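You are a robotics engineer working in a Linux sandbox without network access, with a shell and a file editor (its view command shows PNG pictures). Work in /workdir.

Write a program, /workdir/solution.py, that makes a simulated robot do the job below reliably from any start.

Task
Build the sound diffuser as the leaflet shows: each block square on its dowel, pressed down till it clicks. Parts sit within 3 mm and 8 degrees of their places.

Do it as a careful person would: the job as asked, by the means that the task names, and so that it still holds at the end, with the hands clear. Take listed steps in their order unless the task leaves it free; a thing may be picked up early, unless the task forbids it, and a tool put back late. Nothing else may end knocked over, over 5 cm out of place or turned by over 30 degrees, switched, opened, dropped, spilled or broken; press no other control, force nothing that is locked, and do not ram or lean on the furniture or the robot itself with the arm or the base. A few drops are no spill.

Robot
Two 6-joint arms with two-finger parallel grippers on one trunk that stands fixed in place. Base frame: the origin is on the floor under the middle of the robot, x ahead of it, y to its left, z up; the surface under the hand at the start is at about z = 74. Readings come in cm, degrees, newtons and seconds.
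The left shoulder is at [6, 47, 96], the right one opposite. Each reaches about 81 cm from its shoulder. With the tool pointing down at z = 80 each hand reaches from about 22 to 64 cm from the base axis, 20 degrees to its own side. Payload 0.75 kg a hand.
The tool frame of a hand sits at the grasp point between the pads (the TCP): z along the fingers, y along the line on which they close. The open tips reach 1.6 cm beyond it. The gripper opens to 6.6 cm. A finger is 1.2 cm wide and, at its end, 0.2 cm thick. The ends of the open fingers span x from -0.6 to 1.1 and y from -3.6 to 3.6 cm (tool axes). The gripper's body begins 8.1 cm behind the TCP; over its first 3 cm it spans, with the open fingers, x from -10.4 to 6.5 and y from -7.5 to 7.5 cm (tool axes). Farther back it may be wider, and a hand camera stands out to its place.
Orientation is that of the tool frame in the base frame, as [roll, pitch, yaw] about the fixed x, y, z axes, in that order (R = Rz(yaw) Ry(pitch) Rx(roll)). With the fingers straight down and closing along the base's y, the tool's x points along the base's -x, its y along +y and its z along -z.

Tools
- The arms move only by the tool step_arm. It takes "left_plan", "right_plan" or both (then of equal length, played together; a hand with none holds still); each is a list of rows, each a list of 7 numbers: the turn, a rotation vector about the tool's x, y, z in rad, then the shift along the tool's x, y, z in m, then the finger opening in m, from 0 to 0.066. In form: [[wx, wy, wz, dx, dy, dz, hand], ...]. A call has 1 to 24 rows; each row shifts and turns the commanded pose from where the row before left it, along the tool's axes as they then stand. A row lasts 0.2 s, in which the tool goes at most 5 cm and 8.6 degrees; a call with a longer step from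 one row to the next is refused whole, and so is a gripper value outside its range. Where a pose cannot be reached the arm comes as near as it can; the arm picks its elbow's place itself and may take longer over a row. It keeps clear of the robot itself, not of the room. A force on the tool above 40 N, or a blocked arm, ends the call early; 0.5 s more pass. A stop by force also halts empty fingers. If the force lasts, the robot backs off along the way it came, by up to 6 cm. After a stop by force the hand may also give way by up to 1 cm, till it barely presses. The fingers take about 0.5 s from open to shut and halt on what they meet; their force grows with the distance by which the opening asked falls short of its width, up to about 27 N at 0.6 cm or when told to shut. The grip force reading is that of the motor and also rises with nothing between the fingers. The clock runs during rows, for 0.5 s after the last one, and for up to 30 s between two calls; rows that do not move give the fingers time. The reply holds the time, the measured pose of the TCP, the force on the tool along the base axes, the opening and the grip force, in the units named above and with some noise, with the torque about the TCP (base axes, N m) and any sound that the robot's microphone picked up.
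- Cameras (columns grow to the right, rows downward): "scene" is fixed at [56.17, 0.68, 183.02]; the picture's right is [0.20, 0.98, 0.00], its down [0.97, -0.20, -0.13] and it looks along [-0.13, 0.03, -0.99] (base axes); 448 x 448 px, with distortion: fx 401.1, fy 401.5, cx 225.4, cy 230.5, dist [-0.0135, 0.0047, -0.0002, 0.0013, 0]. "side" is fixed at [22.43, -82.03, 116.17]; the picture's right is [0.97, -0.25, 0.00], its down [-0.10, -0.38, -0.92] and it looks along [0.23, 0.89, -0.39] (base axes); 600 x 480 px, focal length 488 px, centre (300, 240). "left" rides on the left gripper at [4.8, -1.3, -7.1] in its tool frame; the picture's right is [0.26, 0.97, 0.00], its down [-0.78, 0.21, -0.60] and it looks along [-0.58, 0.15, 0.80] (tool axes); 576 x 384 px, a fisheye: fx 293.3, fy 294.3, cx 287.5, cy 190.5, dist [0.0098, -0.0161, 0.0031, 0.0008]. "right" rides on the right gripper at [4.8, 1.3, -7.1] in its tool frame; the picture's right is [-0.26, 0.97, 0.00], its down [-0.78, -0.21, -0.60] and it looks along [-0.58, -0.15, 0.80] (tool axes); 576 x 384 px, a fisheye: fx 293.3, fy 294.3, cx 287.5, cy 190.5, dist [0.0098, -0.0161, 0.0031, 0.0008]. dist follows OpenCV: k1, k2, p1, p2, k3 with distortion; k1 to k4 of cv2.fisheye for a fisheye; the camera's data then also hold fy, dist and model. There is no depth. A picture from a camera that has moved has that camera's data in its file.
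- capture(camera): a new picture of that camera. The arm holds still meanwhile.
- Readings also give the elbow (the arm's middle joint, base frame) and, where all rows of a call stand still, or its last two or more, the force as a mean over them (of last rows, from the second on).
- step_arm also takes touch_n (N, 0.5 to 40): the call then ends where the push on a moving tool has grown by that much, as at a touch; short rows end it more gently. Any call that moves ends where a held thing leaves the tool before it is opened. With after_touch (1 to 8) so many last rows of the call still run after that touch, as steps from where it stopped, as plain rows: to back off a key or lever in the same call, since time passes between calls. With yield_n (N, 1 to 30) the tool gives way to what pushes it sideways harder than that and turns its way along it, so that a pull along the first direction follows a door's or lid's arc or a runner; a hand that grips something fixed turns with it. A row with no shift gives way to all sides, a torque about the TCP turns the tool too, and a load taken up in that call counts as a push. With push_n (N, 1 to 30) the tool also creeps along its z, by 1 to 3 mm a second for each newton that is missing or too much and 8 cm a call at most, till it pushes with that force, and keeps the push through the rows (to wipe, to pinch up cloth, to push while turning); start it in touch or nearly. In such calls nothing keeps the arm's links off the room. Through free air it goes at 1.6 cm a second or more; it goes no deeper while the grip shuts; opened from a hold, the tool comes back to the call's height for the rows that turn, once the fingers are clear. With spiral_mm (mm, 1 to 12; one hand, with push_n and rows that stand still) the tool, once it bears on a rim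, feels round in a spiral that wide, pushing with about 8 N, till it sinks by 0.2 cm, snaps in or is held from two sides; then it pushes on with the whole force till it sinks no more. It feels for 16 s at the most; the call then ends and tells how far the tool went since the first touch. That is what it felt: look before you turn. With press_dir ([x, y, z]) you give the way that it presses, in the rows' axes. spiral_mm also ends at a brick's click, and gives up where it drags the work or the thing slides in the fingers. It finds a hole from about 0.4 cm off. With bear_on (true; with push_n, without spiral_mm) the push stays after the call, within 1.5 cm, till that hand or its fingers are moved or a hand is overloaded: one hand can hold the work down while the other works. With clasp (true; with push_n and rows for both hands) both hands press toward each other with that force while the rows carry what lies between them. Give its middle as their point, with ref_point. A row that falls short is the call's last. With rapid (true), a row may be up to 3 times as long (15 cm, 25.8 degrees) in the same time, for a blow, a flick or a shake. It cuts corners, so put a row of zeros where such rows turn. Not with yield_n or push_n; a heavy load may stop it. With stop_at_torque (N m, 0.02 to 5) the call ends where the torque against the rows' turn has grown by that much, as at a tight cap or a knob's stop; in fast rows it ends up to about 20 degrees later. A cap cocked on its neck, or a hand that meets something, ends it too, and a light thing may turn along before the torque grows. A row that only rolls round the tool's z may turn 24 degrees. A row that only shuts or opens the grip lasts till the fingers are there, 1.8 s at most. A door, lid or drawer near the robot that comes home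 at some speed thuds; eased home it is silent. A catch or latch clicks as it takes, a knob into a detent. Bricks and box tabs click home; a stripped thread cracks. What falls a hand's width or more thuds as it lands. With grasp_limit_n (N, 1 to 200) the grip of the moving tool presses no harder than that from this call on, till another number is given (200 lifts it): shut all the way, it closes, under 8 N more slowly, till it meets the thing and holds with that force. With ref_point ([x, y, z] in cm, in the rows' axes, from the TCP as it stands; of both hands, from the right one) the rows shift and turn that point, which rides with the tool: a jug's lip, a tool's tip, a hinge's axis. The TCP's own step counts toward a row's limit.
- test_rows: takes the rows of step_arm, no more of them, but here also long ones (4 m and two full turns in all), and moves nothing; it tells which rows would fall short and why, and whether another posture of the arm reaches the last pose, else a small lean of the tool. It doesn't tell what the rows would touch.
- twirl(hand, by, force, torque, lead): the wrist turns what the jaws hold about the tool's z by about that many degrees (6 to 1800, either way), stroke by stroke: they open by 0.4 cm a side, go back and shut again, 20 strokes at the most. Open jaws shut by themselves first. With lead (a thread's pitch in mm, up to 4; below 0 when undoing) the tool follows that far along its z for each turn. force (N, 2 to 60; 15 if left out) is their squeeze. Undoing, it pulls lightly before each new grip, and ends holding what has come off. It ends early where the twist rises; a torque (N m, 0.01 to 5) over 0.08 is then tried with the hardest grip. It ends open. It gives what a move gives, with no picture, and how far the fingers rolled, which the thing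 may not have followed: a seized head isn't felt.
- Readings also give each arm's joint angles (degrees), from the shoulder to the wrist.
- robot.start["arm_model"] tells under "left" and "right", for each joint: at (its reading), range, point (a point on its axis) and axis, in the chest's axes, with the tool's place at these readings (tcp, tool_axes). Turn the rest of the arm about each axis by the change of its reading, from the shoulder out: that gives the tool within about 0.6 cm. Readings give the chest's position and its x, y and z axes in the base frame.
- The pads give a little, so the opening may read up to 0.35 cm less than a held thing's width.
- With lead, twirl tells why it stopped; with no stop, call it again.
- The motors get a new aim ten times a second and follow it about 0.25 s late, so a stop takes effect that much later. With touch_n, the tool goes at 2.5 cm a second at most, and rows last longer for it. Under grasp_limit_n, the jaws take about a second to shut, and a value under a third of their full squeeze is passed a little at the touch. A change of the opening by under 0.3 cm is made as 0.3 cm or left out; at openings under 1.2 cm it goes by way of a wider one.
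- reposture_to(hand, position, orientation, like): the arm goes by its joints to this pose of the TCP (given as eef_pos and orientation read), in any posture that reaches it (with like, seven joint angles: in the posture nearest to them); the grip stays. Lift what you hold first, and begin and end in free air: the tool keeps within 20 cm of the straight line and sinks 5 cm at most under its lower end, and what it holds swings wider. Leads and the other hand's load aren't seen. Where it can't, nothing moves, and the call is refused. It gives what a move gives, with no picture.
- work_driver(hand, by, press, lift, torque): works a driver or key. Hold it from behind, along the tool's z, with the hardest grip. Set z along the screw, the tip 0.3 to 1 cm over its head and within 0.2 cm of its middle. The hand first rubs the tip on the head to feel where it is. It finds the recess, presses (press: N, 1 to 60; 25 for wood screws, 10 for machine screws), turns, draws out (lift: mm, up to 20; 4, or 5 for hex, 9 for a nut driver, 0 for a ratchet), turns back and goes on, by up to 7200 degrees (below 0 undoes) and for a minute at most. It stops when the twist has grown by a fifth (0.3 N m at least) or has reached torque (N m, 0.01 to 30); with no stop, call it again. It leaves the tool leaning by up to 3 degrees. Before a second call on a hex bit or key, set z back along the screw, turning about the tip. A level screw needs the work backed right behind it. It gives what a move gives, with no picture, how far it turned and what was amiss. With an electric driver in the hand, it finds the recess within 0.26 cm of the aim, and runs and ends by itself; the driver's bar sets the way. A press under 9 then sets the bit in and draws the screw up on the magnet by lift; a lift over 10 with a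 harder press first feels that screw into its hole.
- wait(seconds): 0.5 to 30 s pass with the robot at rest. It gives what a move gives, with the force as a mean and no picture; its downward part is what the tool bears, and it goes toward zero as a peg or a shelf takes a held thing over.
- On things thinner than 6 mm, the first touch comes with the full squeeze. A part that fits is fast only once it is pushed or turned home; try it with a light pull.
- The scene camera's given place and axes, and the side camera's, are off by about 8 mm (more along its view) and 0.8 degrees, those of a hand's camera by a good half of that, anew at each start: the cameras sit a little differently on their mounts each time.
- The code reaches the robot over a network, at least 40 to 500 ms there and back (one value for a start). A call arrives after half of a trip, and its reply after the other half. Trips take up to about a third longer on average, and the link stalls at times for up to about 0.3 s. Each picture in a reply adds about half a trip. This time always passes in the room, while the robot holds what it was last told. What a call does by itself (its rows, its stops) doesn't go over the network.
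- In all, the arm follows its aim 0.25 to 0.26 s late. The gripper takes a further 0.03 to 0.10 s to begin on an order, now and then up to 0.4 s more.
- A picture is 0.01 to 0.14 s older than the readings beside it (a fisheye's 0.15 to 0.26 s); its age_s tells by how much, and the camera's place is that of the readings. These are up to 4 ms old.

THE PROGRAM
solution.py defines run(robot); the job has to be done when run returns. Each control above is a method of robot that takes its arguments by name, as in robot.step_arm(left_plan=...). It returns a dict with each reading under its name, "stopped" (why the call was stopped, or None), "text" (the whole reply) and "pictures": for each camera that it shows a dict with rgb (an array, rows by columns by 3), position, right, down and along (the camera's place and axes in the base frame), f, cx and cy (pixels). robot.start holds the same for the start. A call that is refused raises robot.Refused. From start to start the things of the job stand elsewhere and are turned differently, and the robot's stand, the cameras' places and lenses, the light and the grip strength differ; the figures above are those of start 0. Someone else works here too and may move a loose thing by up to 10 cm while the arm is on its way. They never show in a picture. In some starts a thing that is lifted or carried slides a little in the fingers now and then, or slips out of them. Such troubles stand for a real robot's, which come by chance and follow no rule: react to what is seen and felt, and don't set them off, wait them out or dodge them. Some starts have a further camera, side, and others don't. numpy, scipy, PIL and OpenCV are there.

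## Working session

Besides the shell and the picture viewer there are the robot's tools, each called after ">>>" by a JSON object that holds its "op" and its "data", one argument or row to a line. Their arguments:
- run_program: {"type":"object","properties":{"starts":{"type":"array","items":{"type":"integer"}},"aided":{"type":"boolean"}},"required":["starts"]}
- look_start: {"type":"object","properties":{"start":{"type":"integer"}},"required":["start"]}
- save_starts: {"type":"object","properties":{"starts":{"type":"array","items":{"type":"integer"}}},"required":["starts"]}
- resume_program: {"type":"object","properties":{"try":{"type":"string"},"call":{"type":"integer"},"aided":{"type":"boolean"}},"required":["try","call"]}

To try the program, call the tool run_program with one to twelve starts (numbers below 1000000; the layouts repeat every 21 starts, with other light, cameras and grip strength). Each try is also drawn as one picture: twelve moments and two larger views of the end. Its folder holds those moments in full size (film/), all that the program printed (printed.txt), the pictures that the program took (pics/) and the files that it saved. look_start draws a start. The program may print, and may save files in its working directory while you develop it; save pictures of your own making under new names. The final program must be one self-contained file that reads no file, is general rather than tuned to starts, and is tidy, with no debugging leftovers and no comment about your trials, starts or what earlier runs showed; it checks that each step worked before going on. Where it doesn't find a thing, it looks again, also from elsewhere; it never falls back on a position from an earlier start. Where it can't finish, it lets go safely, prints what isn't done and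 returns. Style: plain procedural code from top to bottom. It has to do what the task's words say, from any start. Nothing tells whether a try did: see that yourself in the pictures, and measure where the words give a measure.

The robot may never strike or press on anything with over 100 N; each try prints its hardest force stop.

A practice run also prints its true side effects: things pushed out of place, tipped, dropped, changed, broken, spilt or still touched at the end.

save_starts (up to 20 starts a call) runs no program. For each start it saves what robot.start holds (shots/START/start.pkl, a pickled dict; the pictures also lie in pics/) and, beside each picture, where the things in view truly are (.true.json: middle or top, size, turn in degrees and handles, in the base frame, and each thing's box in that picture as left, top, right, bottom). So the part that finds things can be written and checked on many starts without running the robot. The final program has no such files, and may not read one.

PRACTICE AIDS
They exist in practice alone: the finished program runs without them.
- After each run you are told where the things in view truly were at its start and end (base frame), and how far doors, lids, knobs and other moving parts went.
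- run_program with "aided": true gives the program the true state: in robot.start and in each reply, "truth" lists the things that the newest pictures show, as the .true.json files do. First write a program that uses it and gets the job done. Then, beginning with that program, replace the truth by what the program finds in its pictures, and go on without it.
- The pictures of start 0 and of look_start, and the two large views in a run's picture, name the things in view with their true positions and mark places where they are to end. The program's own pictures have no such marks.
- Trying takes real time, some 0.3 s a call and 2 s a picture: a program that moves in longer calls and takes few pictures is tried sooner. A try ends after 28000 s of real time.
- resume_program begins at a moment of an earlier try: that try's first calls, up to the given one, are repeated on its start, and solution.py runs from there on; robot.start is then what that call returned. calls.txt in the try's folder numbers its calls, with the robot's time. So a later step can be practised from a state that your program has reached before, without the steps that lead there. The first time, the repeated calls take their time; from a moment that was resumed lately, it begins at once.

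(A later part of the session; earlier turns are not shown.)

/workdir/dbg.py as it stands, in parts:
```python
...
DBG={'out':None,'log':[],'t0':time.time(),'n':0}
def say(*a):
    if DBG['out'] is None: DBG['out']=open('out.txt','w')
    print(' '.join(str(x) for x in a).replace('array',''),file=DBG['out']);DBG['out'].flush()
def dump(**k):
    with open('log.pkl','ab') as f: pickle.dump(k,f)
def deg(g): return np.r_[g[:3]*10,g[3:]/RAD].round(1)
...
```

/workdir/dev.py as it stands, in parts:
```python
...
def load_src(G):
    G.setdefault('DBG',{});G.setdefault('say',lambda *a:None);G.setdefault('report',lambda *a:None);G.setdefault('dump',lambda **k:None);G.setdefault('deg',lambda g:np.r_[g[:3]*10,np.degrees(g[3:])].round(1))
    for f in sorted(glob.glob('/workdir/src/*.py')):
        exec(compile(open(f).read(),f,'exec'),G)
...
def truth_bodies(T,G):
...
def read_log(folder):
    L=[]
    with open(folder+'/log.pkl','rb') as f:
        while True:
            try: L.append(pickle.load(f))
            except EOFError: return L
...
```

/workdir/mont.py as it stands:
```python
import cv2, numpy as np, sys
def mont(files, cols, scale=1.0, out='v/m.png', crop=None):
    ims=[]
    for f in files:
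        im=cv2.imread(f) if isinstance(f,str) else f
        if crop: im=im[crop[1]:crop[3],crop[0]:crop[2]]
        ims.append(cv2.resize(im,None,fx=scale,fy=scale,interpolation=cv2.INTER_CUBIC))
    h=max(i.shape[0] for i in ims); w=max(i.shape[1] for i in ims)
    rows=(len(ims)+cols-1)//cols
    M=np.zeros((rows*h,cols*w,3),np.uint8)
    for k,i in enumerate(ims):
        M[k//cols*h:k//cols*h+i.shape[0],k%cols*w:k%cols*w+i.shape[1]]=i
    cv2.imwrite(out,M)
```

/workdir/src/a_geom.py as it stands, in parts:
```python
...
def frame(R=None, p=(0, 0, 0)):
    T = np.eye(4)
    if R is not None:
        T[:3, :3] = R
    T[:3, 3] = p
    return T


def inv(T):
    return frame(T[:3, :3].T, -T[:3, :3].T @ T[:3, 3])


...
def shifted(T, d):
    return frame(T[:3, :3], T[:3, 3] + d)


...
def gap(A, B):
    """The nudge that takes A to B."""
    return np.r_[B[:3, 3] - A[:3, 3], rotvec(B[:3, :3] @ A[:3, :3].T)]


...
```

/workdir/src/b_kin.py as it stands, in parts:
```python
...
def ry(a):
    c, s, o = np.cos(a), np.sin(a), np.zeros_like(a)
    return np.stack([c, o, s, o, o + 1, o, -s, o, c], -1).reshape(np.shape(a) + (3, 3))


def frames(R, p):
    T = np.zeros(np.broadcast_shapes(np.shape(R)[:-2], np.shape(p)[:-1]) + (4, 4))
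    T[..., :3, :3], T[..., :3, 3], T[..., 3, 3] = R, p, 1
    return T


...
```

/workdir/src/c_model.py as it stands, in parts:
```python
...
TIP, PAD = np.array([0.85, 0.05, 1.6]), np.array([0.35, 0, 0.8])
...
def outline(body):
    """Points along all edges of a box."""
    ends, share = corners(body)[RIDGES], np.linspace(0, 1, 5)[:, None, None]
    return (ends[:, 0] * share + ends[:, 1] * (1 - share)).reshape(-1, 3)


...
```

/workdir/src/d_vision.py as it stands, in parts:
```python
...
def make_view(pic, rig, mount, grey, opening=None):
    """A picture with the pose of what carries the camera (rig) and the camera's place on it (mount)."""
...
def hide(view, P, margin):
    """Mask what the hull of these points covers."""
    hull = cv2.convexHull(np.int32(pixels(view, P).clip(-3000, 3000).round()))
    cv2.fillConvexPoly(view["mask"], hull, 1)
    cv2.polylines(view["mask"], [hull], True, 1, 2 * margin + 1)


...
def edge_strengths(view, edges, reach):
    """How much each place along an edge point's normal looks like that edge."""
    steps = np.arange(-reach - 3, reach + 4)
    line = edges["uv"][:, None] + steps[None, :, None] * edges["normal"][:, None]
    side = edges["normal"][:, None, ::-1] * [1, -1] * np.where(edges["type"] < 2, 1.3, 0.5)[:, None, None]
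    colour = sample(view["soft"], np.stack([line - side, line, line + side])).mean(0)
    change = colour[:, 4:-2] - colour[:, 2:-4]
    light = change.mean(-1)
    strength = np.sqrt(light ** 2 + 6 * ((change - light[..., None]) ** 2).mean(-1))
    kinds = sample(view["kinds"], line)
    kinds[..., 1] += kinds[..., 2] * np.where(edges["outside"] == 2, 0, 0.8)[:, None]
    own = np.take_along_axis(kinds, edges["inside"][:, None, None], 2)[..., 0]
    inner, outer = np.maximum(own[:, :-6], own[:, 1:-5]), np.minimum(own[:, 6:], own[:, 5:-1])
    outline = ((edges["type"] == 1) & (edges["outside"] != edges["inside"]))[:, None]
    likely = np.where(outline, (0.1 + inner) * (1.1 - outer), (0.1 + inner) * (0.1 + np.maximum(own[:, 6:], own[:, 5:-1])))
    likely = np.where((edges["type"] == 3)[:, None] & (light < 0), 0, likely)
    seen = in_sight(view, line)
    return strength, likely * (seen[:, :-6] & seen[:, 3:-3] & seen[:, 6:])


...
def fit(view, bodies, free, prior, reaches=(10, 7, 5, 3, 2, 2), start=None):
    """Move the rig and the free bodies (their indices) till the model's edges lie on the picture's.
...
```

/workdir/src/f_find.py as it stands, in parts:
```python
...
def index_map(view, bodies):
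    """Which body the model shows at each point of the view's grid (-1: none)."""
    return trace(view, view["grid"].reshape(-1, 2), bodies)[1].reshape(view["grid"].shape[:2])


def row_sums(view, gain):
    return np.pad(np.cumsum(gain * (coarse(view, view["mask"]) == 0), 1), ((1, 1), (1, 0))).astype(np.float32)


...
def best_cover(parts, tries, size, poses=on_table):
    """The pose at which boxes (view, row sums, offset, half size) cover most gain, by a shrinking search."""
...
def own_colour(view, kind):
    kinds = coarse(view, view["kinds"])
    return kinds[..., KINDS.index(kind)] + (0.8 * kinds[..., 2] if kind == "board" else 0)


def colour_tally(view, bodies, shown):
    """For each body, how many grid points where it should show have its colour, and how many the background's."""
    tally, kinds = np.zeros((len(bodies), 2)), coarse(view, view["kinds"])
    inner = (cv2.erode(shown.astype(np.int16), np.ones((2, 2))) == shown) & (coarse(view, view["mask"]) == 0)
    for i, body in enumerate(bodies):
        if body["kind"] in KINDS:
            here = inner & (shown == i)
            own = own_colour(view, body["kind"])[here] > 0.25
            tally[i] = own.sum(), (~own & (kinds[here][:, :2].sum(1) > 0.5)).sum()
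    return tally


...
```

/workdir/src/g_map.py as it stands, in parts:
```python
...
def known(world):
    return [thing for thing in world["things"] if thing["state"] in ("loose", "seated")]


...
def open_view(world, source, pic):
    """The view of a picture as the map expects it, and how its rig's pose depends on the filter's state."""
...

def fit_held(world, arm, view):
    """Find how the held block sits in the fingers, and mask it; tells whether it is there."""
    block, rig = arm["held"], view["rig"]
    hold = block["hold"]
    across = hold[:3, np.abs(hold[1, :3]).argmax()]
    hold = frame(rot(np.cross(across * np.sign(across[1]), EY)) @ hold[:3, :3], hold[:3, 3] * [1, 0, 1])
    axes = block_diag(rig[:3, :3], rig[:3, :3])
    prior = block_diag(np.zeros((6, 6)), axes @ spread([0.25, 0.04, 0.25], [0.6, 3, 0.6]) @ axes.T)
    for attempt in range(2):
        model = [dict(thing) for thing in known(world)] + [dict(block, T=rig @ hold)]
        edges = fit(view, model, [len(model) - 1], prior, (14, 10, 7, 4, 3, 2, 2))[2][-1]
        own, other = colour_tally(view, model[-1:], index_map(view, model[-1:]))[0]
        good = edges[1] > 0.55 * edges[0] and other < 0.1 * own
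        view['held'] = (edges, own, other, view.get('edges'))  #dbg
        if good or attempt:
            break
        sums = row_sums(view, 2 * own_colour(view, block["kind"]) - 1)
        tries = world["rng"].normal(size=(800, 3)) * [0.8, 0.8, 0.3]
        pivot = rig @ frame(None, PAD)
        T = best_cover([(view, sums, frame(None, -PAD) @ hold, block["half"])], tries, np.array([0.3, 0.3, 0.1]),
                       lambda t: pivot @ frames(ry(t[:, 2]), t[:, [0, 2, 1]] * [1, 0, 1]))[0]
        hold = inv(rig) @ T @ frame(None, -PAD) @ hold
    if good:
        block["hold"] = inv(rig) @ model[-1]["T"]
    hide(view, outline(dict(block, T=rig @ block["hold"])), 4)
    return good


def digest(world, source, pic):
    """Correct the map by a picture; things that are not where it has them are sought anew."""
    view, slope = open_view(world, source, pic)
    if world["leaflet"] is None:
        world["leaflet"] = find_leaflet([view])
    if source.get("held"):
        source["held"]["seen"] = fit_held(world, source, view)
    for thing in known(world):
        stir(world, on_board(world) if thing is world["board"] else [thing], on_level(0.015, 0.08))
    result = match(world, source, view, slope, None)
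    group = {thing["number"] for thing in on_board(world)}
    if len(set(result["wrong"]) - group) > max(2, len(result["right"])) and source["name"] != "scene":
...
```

View /workdir/v/a.png

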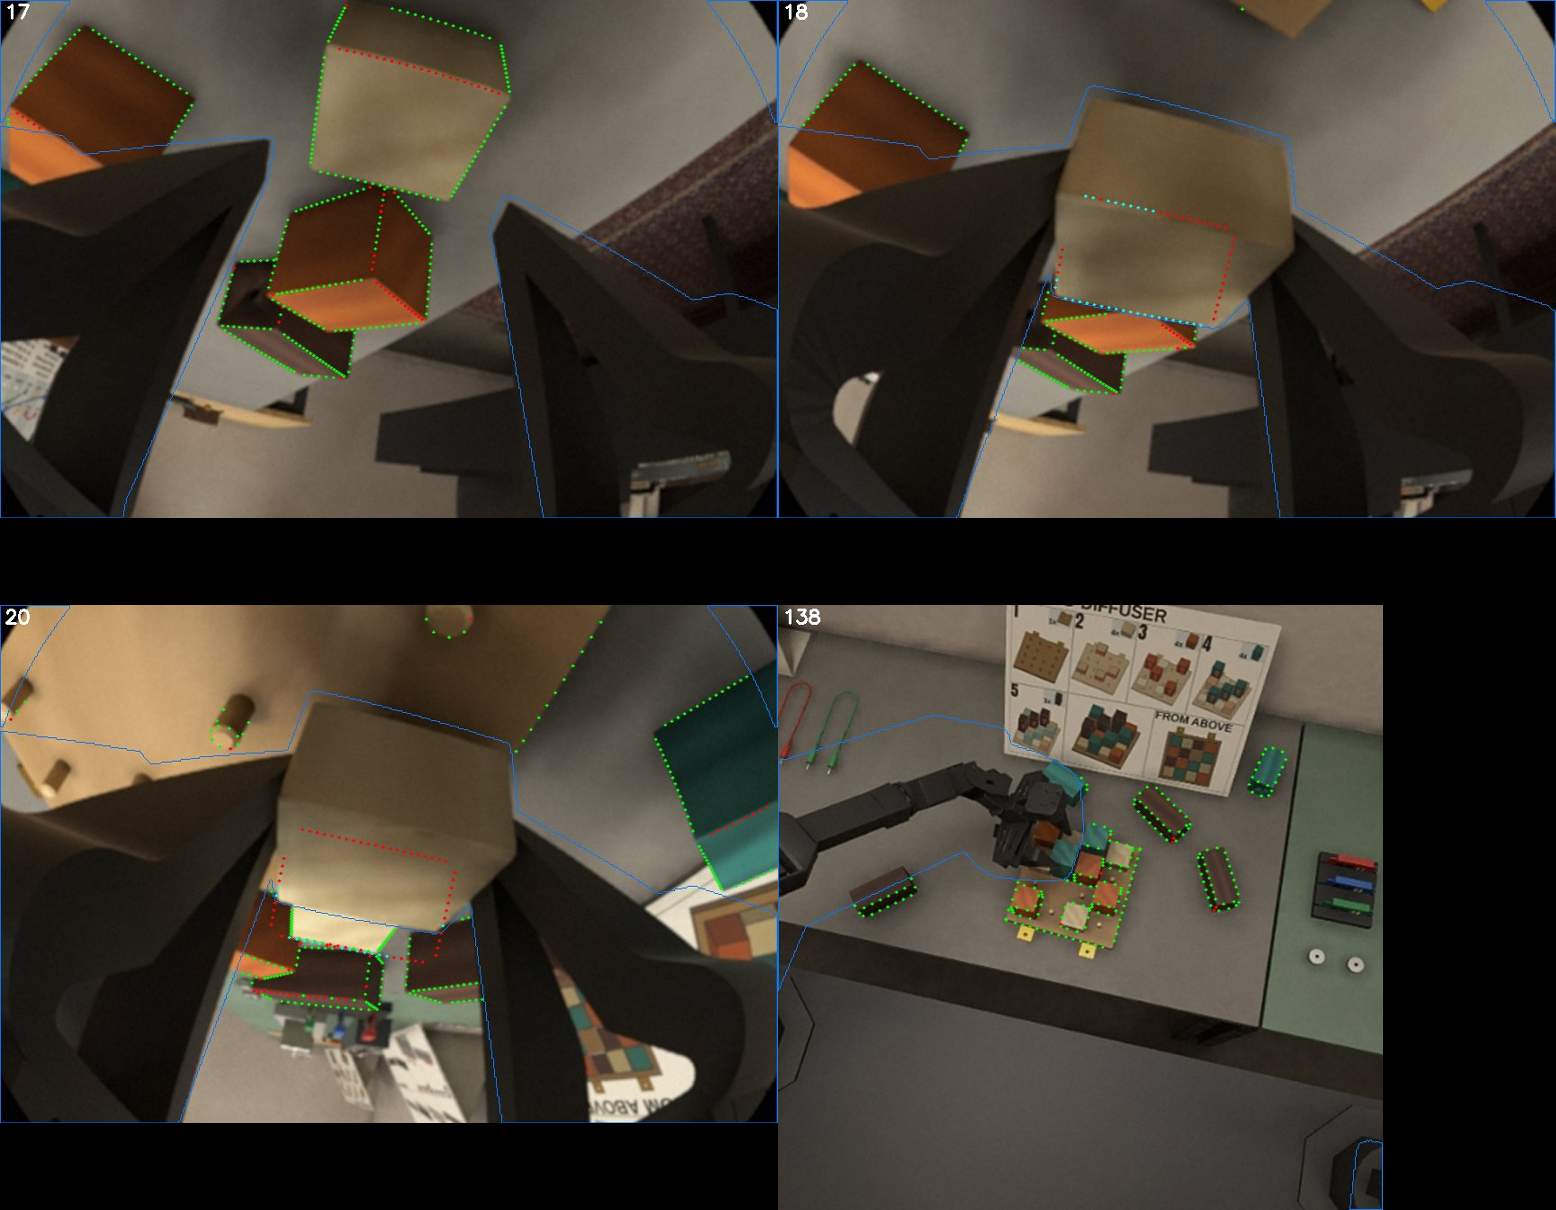

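```bash
cd /workdir; ls runs/012_start21/pics | head -14; cat runs/012_start21/pics/$(ls runs/012_start21/pics | sed -n 21p) | head -c 900; echo; head -30 runs/012_start21/calls.txt | cut -c1-150
```

```text
000_left.json
000_left.png
000_right.json
000_right.png
000_scene.json
000_scene.png
000_side.json
000_side.png
004_scene.json
004_scene.png
007_left.json
007_left.png
009_left.json
009_left.png
{"position": [41.28, -23.88, 100.9], "right": [-0.8178, 0.5754, 0.0006], "down": [0.4636, 0.6583, 0.593], "along": [0.3409, 0.4853, -0.8052], "f": 293.3, "cx": 287.5, "cy": 190.5, "fy": 294.3, "dist": [0.0098, -0.0161, 0.0031, 0.0008], "model": "fisheye", "age_s": 0.176}
1 3.3 s step_arm
2 6.2 s step_arm
3 6.5 s capture
4 12.7 s step_arm
5 13.0 s capture
6 15.5 s step_arm
7 15.7 s capture
8 19.0 s step_arm
9 19.2 s capture
10 21.9 s step_arm
11 22.1 s capture
12 27.4 s step_arm
13 30.3 s step_arm
14 30.6 s capture
15 33.1 s step_arm
16 33.3 s capture
17 36.6 s step_arm
18 36.8 s capture
19 39.5 s step_arm
20 39.8 s capture
21 45.4 s step_arm
22 45.7 s capture
23 46.8 s capture
24 52.6 s step_arm
25 52.8 s capture
26 54.9 s step_arm
27 56.0 s step_arm
28 57.0 s step_arm
29 59.0 s step_arm
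30 59.2 s capture
```

```bash
cd /workdir; python3 - <<'E'
p='src/d_vision.py';s=open(p).read()
old=s[s.index('    kinds[..., 1] += kinds[..., 2] * np.where'):s.index('    own = np.take_along_axis')]
new='''    board, cream = kinds[..., 1].copy(), kinds[..., 2].copy()
    kinds[..., 1] += cream * np.where(edges["outside"] == 2, 0.4, 0.8)[:, None]
    kinds[..., 2] += board * np.where(edges["outside"] == 1, 0.55, 0.8)[:, None]
'''
s=s.replace(old,new);open(p,'w').write(s)
p='src/f_find.py';s=open(p).read()
s=s.replace('''            own = own_colour(view, body["kind"])[here] > 0.25
''','''            own = own_colour(view, "board" if body["kind"] == "cream" else body["kind"])[here] > 0.25
''');open(p,'w').write(s)
p='src/g_map.py';s=open(p).read()
old=s[s.index('    for attempt in range(2):\n        model = [dict(thing) for thing in known(world)] + [dict(block'):s.index('def digest(')]
new='''    best, others = (0.5, None), [dict(thing) for thing in known(world)]
    for slide in (0.0, 0.7, 1.4, None):
        start = rig @ hold if slide is not None else held_by_colour(world, view, block, hold)
        model = others + [dict(block, T=shifted(start, -(slide or 0) * rig[:3, :3] @ (rig[2, :3] * [1, 0, 1])))]
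        sought, found = fit(view, model, [len(others)], prior, (14, 10, 7, 4, 3, 2, 2))[2][-1]
        own, other = colour_tally(view, model[-1:], index_map(view, model[-1:]))[0]
        say('        held', slide, sought, found, own, other)  #dbg
        support = found / (sought + 10) * (other < 0.1 * own)
        if support > best[0]:
            best = (support + 0.05, inv(rig) @ model[-1]["T"])
            view['held'] = ((sought, found), own, other, view.get('edges'))  #dbg
        if support > 0.72:
            break
    view.setdefault('held', ((sought, found), own, other, view.get('edges')))  #dbg
    if best[1] is not None:
        block["hold"] = best[1]
    hide(view, outline(dict(block, T=rig @ block["hold"])), 4)
    return best[1] is not None


'''
s=s.replace(old,new)
s=s.replace('''def fit_held(world, arm, view):''','''def held_by_colour(world, view, block, hold):
    """The held block's pose, slid and turned between the pads, at which it covers most of its colour."""
    sums, pivot = row_sums(view, 2 * own_colour(view, block["kind"]) - 1), view["rig"] @ frame(None, PAD)
    offset, tries = frame(None, -PAD) @ hold, world["rng"].normal(size=(800, 3)) * [0.8, 0.8, 0.3]
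    return best_cover([(view, sums, offset, block["half"])], tries, np.array([0.3, 0.3, 0.1]),
                      lambda t: pivot @ frames(ry(t[:, 2]), t[:, [0, 2, 1]] * [1, 0, 1]))[0] @ offset


def fit_held(world, arm, view):''')
s=s.replace('''    view, slope = open_view(world, source, pic)
    if world["leaflet"] is None:''','''    snapshot(world, source, pic)  #dbg
    view, slope = open_view(world, source, pic)
    if world["leaflet"] is None:''')
open(p,'w').write(s)
E
cat >> dbg.py <<'E'
def snapshot(world,source=None,pic=None,what='before'):
    import zlib
    w={k:v for k,v in world.items() if k not in('robot','ground','arms','busy')}
    w['arms']=[{k:v for k,v in a.items() if k!='robot'} for a in world['arms']]
    w['ground']=zlib.compress(np.int8(world['ground']*30).tobytes(),1);w['busy']=world['busy'] and world['busy']['name']
    dump(what=what,n=DBG['n'],world=w,source=source and source['name'],pic=pic and {k:v for k,v in pic.items() if k!='rgb'},clock=DBG.get('clock'))
E
sed -i "s/G.setdefault('report',lambda \*a:None);/G.setdefault('report',lambda *a:None);G.setdefault('snapshot',lambda *a,**k:None);/" dev.py
cat >> dev.py <<'E'
def run_pics(folder): return sorted([f for f in glob.glob(folder+'/pics/*.png') if '/000_' not in f],key=lambda f:int(f.split('/')[-1].split('_')[0]))
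def load_pic(f):
    p=json.load(open(f[:-4]+'.json'));p['rgb']=cv2.imread(f)[...,::-1].copy();return p
class Fake:
    def __init__(s,folder): s.start={'pictures':{c:load_pic(folder+'/pics/000_%s.png'%c) for c in('scene','left','right')}}
def restore(folder,n,L=None):
    "world, source, pic as they were before look n"
    import zlib,copy
    e=copy.deepcopy([l for l in (L or read_log(folder)) if l['what']=='before' and l['n']==n][0]);w=e['world']
    w['ground']=np.frombuffer(zlib.decompress(w['ground']),np.int8).reshape(328,608)/30.;w['robot']=Fake(folder)
    by={a['name']:a for a in w['arms']};w['busy']=by.get(w['busy']);by['scene']=w['scene']
    return w,by[e['source']],dict(e['pic'],rgb=cv2.imread(run_pics(folder)[n])[...,::-1].copy())
E
cat > t22.py <<'E'
# refit held block on run 012 and compare with truth
from dev import *
import sys
load_src(globals())
F=sys.argv[1];L=[l for l in read_log(F) if l['what']=='look'];P=run_pics(F)
prev=None
for l in L:
    a=l['arm']
    if not a.get('held'): continue
    pic=load_pic(P[l['n']]);old=a['held']['hold']
    w=dict(things=l['things'],rng=np.random.default_rng(0))
    view=make_view(pic,l['rig'],l['mount'],a['grey'],a['width'])
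    ok=fit_held(w,a,view)
    H=l['rig']@a['held']['hold'];B=l['things'][0]['T']
    tb=[t for t in l['truth'] if 'board' in t['name']];th=[t for t in l['truth'] if t['name'].startswith(a['held']['kind'])]
    msg=''
    if tb and th and H[2,2]>.9 and np.linalg.norm((H-B)[:2,3])<12:
        tb=truth_bodies(tb,globals())[0]['T'];rel=(H-B)[:3,3];t=min(th,key=lambda t:np.linalg.norm(t['centre']-tb[:3,3]-rel))
        msg='err %s tilt %.1f/%s h %.1f toolx %s'%((rel-(t['centre']-tb[:3,3]))*10,np.degrees(np.arccos(min(1,H[2,2]))),t['tilt'],rel[2]-a['held']['half'][2]-.6,l['rig'][:3,0])
    print(l['n'],a['name'],a['held']['kind'],ok,view['held'][:3],deg(gap(old,a['held']['hold'])),msg)
E
python3 t22.py runs/012_start21 | sed 's/np.float64//g' | cut -c1-200
```

```text
12 right cream True (((92.0), (92.0)), (1476.0), (10.0)) [ 0.   0.  -0.   0.  -0.1  0. ] 
13 right cream True (((92.0), (90.0)), (1489.0), (0.0)) [ 0.   0.  -0.1 -0.1  0.  -0. ] err [-0.71  0.38 -0.03] tilt 1.4/2 h 2.0 toolx [-0.06 -0.92 -0.39]
14 right cream True (((92.0), (92.0)), (1490.0), (0.0)) [ 0.   0.  -0.1 -0.1  0.  -0. ] err [-0.    0.61 -0.51] tilt 0.2/1 h 1.7 toolx [-0.06 -0.91 -0.4 ]
18 left cream True (((105.0), (96.0)), (2133.0), (0.0)) [-0.5  0.  -1.3  0.2 -0.2  0.3] 
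19 left cream True (((106.0), (85.0)), (2148.0), (0.0)) [-0.5 -0.  -1.3  0.3 -1.5  0.4] err [-0.13 -0.59  0.8 ] tilt 1.7/0 h 2.9 toolx [ 0.06  0.91 -0.41]
20 left cream True (((106.0), (90.0)), (2141.0), (0.0)) [-0.5  0.1 -1.  -0.1 -1.1  0.3] err [ 0.11 -0.85 -0.21] tilt 1.0/0 h 1.8 toolx [ 0.06  0.91 -0.4 ]
21 left cream True (((106.0), (97.0)), (2144.0), (0.0)) [-0.4  0.1 -1.  -0.2 -1.2  0.4] err [ 0.41 -0.67 -0.51] tilt 1.2/0 h 1.9 toolx [ 0.05  0.91 -0.4 ]
22 left cream True (((106.0), (93.0)), (2143.0), (0.0)) [-0.4  0.1 -1.  -0.3 -1.   0.3] err [ 0.64 -0.71 -0.1 ] tilt 1.1/0 h 2.0 toolx [ 0.05  0.91 -0.4 ]
23 left cream True (((107.0), (95.0)), (2150.0), (0.0)) [-0.6  0.  -1.2  0.3 -1.9  0.3] err [-0.07 -0.37  0.45] tilt 1.8/1 h 1.8 toolx [ 0.05  0.91 -0.4 ]
24 left cream True (((104.0), (82.0)), (2135.0), (0.0)) [-0.5  0.  -1.2 -0.2 -0.2  0.3] err [-0.    0.2  -0.31] tilt 0.5/0 h 1.9 toolx [ 0.05  0.91 -0.4 ]
25 left cream True (((106.0), (92.0)), (2143.0), (0.0)) [-0.4  0.1 -1.  -0.2 -1.   0.3] err [-0.36 -1.05 -0.49] tilt 1.1/0 h 2.1 toolx [ 0.05  0.91 -0.41]
26 left cream True (((106.0), (95.0)), (2144.0), (0.0)) [-0.6  0.  -1.   0.1 -1.5  0.3] err [-0.7  -1.35  0.21] tilt 1.5/0 h 1.8 toolx [ 0.05  0.91 -0.4 ]
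27 left cream True (((107.0), (93.0)), (2138.0), (0.0)) [-0.5  0.1 -0.9  0.1 -1.1  0.2] err [-0.4  -0.51 -0.52] tilt 0.8/0 h 1.6 toolx [ 0.05  0.92 -0.4 ]
28 left cream True (((106.0), (84.0)), (2140.0), (0.0)) [-0.5  0.1 -1.1 -0.1 -0.8  0.3] err [-0.07 -0.43  0.21] tilt 0.6/0 h 1.9 toolx [ 0.05  0.92 -0.4 ]
29 left cream True (((105.0), (87.0)), (2136.0), (0.0)) [-0.4 -0.  -1.4 -0.2  0.3  0.3] err [-0.58 -0.55  0.65] tilt 0.5/0 h 2.7 toolx [ 0.05  0.92 -0.4 ]
30 left cream True (((106.0), (84.0)), (2154.0), (1.0)) [-0.6  0.  -1.4  0.4 -2.3  0.2] err [ 0.26 -1.15  0.84] tilt 2.1/0 h 1.7 toolx [ 0.05  0.91 -0.4 ]
31 left cream True (((106.0), (88.0)), (2151.0), (0.0)) [-0.6  0.  -1.2  0.4 -2.1  0.2] err [-0.33 -1.03  0.04] tilt 1.9/0 h 1.8 toolx [ 0.05  0.91 -0.4 ]
32 left cream True (((106.0), (93.0)), (2151.0), (0.0)) [-0.6  0.  -1.2  0.4 -2.1  0.3] err [-0.15 -1.07 -0.3 ] tilt 2.0/1 h 1.7 toolx [ 0.05  0.91 -0.4 ]
36 right cream True (((95.0), (93.0)), (1693.0), (0.0)) [ 0. -0. -0. -0.  0.  0.] 
37 right cream True (((95.0), (92.0)), (1698.0), (0.0)) [ 0.   0.  -0.1  0.1 -0.  -0.1] err [-0.13  0.6  -0.35] tilt 0.7/1 h 1.8 toolx [-0.04 -0.98 -0.19]
38 right cream True (((95.0), (89.0)), (1698.0), (0.0)) [ 0.  0. -0.  0. -0. -0.] err [ 0.08  0.86 -0.53] tilt 0.5/1 h 1.9 toolx [-0.04 -0.98 -0.18]
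39 right cream True (((95.0), (93.0)), (1699.0), (0.0)) [ 0.  0. -0.  0. -0. -0.] err [ 0.15  0.76 -0.9 ] tilt 0.1/2 h 1.8 toolx [-0.04 -0.98 -0.18]
43 right cream True (((97.0), (96.0)), (1700.0), (2.0)) [-0. -0.  0. -0. -0.  0.] 
44 right cream True (((97.0), (96.0)), (1649.0), (0.0)) [-0. -0.  0. -0.  0.  0.] 
48 left cream True (((109.0), (103.0)), (2302.0), (0.0)) [-0. -0.  0. -0. -0. -0.] 
49 left cream True (((110.0), (99.0)), (2322.0), (0.0)) [ 0.1  0.  -0.1  0.1  0.1 -0.1] err [ 0.43 -0.23 -0.17] tilt 2.5/1 h 3.8 toolx [ 0.05  0.92 -0.4 ]
50 left cream True (((111.0), (97.0)), (2315.0), (0.0)) [-0. -0.  0.  0. -0. -0.] err [ 0.11 -0.74 -0.19] tilt 0.3/1 h 1.6 toolx [ 0.03  0.93 -0.35]
51 left cream True (((111.0), (100.0)), (2315.0), (0.0)) [-0. -0.  0.  0. -0. -0.] err [ 0.01 -0.78 -0.13] tilt 0.2/1 h 1.6 toolx [ 0.04  0.93 -0.35]
55 left orange True (((88.0), (88.0)), (3336.0), (0.0)) [-0.   0.   0.  -0.   0.1 -0. ] 
56 left orange True (((87.0), (78.0)), (3278.0), (3.0)) [-0.   0.   0.  -0.   0.1 -0. ] err [ 2.16 -0.57  0.23] tilt 2.0/1 h 2.7 toolx [-0.71  0.03 -0.7 ]
57 left orange True (((86.0), (77.0)), (3286.0), (0.0)) [ 0. -0. -0.  0. -0.  0.] err [ 1.23 -0.18 -0.23] tilt 0.2/1 h 1.7 toolx [-0.7   0.03 -0.72]
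58 left orange True (((86.0), (76.0)), (3286.0), (0.0)) [-0.  0.  0. -0.  0. -0.] err [ 1.73 -0.3  -0.04] tilt 0.3/1 h 1.7 toolx [-0.7   0.02 -0.72]
62 left orange True (((154.0), (136.0)), (3615.0), (0.0)) [-0. -0. -0. -0.  0.  0.] 
64 left orange True (((145.0), (137.0)), (3173.0), (0.0)) [-0. -0.  0.  0. -0. -0.] 
68 left orange True (((116.0), (114.0)), (3162.0), (0.0)) [ 0. -0. -0.  0.  0.  0.] 
69 left orange True (((115.0), (110.0)), (3167.0), (0.0)) [-0.  0.  0. -0. -0. -0.] err [0.28 0.82 0.52] tilt 1.0/0 h 4.0 toolx [ 0.01  0.71 -0.7 ]
70 left orange True (((115.0), (109.0)), (3175.0), (0.0)) [-0.  0.  0.  0.  0. -0.] err [-0.26  0.47  0.8 ] tilt 0.5/1 h 3.1 toolx [ 0.03  0.72 -0.69]
71 left orange True (((115.0), (110.0)), (3176.0), (0.0)) [-0. -0. -0. -0. -0.  0.] err [0.49 0.67 1.13] tilt 0.4/1 h 3.0 toolx [ 0.02  0.72 -0.69]
72 left orange True (((115.0), (107.0)), (3170.0), (1.0)) [-0.  0.  0. -0. -0. -0.] err [-0.02  0.75  0.15] tilt 0.3/1 h 1.6 toolx [ 0.01  0.73 -0.69]
73 left orange True (((113.0), (100.0)), (3190.0), (1.0)) [ 0. -0. -0. -0.  0.  0.] err [0.47 1.35 0.61] tilt 0.3/1 h 1.9 toolx [ 0.01  0.73 -0.69]
74 left orange True (((115.0), (109.0)), (3177.0), (1.0)) [-0.  0.  0.  0. -0.  0.] err [0.64 1.63 0.56] tilt 0.1/1 h 1.7 toolx [ 0.02  0.72 -0.69]
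78 left orange True (((75.0), (75.0)), (3498.0), (0.0)) [ 0. -0.  0. -0.  0. -0.] 
83 right orange True (((127.0), (125.0)), (2492.0), (1.0)) [-0.  0.  0. -0. -0.  0.] 
84 right orange True (((128.0), (122.0)), (2481.0), (0.0)) [-0. -0. -0.  0.  0.  0.] 
88 right orange True (((128.0), (119.0)), (2420.0), (0.0)) [ 0.  0. -0. -0. -0.  0.] 
89 right orange True (((125.0), (109.0)), (2422.0), (0.0)) [-0.  0.  0. -0. -0.  0.] err [-0.39  0.03  0.81] tilt 0.6/0 h 6.2 toolx [-0.03 -0.71 -0.71]
90 right orange True (((124.0), (115.0)), (2432.0), (0.0)) [ 0.  0. -0. -0. -0. -0.] err [-0.37  0.13  0.49] tilt 0.0/0 h 1.8 toolx [-0.03 -0.71 -0.7 ]
94 left orange True (((153.0), (145.0)), (3435.0), (0.0)) [ 0. -0. -0. -0.  0.  0.] 
95 left orange True (((152.0), (144.0)), (3430.0), (0.0)) [-0.  0.  0. -0. -0. -0.] 
99 left orange True (((95.0), (94.0)), (3421.0), (0.0)) [-0.  0.  0. -0.  0. -0.] 
100 left orange True (((117.0), (110.0)), (3362.0), (0.0)) [ 0.   0.   0.2 -0.4  0.1 -0. ] err [-0.7  -0.31 -0.12] tilt 0.9/1 h 2.6 toolx [ 0.03  0.7  -0.71]
101 left orange True (((115.0), (110.0)), (3360.0), (1.0)) [-0. -0.  0. -0.  0. -0.] err [-0.38 -0.56 -0.01] tilt 0.9/0 h 1.9 toolx [ 0.03  0.71 -0.7 ]
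102 left orange True (((115.0), (115.0)), (3361.0), (2.0)) [ 0. -0. -0. -0. -0.  0.] err [ 0.11 -1.48 -0.17] tilt 0.3/1 h 1.7 toolx [ 0.03  0.7  -0.71]
103 left orange True (((115.0), (115.0)), (3360.0), (2.0)) [-0.  0. -0. -0. -0.  0.] err [ 0.1  -0.99  0.92] tilt 0.1/1 h 1.8 toolx [ 0.03  0.7  -0.71]
104 left orange True (((95.0), (90.0)), (3362.0), (2.0)) [ 0.   0.  -0.1  0.4 -0.3 -0.1] err [ 0.   -1.53  0.17] tilt 0.4/1 h 1.7 toolx [ 0.03  0.7  -0.71]
109 right teal True (((106.0), (105.0)), (2708.0), (1.0)) [ 0.  0. -0. -0.  0. -0.] 
110 right teal True (((106.0), (106.0)), (2702.0), (3.0)) [-0. -0.  0.  0. -0.  0.] err [ 0.45 -0.48  1.56] tilt 0.1/1 h 5.7 toolx [-0.04 -0.71 -0.7 ]
111 right teal True (((106.0), (106.0)), (2704.0), (1.0)) [ 0.  0. -0. -0.  0.  0.] err [ 0.45 -0.25  1.34] tilt 0.4/1 h 5.5 toolx [-0.04 -0.72 -0.7 ]
112 right teal True (((106.0), (106.0)), (2704.0), (1.0)) [-0.  0.  0. -0. -0. -0.] err [ 0.55 -0.59  0.88] tilt 0.2/1 h 5.4 toolx [-0.04 -0.71 -0.7 ]
113 right teal True (((106.0), (106.0)), (2700.0), (4.0)) [-0. -0. -0.  0. -0.  0.] err [ 0.05 -0.44  0.88] tilt 0.1/1 h 2.9 toolx [-0.04 -0.71 -0.7 ]
114 right teal True (((106.0), (105.0)), (2701.0), (4.0)) [-0. -0.  0.  0.  0.  0.] err [ 0.96 -0.57  1.13] tilt 0.3/0 h 3.0 toolx [-0.05 -0.71 -0.7 ]
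115 right teal True (((106.0), (105.0)), (2701.0), (4.0)) [ 0. -0. -0. -0. -0.  0.] err [ 0.1  -0.22  0.82] tilt 0.2/1 h 3.0 toolx [-0.04 -0.71 -0.7 ]
116 right teal True (((105.0), (96.0)), (2697.0), (5.0)) [ 0.  0. -0. -0.  0.  0.] err [0.68 0.07 1.26] tilt 0.2/0 h 1.8 toolx [-0.04 -0.71 -0.7 ]
117 right teal True (((104.0), (97.0)), (2692.0), (8.0)) [-0. -0.  0. -0.  0.  0.] err [ 1.15 -0.76  0.89] tilt 0.2/0 h 1.6 toolx [-0.04 -0.71 -0.7 ]
118 right teal True (((105.0), (100.0)), (2700.0), (8.0)) [-0.  0. -0. -0. -0. -0.] err [ 0.72 -0.32  0.86] tilt 0.1/0 h 1.7 toolx [-0.04 -0.71 -0.7 ]
119 right teal True (((105.0), (96.0)), (2699.0), (8.0)) [ 0.  0. -0.  0.  0. -0.] err [-0.35 -0.34  0.34] tilt 0.3/0 h 1.6 toolx [-0.04 -0.71 -0.7 ]
124 left teal True (((107.0), (104.0)), (4766.0), (4.0)) [ 0.  0. -0. -0. -0.  0.] 
125 left teal True (((107.0), (104.0)), (4772.0), (1.0)) [-0.  0.  0. -0. -0.  0.] 
130 left teal True (((127.0), (104.0)), (3767.0), (0.0)) [ 0. -0. -0.  0. -0.  0.] 
131 left teal True (((125.0), (119.0)), (3730.0), (2.0)) [-0. -0.  0.  0. -0. -0.] err [-0.09 -0.67  1.38] tilt 2.8/2 h 8.9 toolx [ 0.04  0.7  -0.71]
132 left teal True (((125.0), (122.0)), (3739.0), (6.0)) [ 0. -0. -0.  0.  0. -0.] err [-0.39 -0.13  0.8 ] tilt 0.2/1 h 5.4 toolx [ 0.03  0.74 -0.67]
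133 left teal True (((125.0), (119.0)), (3741.0), (5.0)) [ 0. -0. -0.  0. -0.  0.] err [ 0.36 -0.63  0.91] tilt 0.2/1 h 5.5 toolx [ 0.04  0.74 -0.67]
134 left teal True (((126.0), (117.0)), (3742.0), (1.0)) [ 0.  0. -0.  0.  0. -0.] err [ 0.2  -0.28  0.87] tilt 0.2/1 h 2.9 toolx [ 0.04  0.74 -0.67]
135 left teal True (((126.0), (118.0)), (3696.0), (26.0)) [ 0. -0.  0.  0.  0.  0.] err [-0.49  0.05  0.16] tilt 0.3/1 h 1.8 toolx [ 0.04  0.74 -0.67]
136 left teal True (((124.0), (116.0)), (3704.0), (18.0)) [-0. -0.  0. -0.  0.  0.] err [-0.14 -0.7   0.44] tilt 0.1/1 h 1.8 toolx [ 0.04  0.74 -0.67]
```

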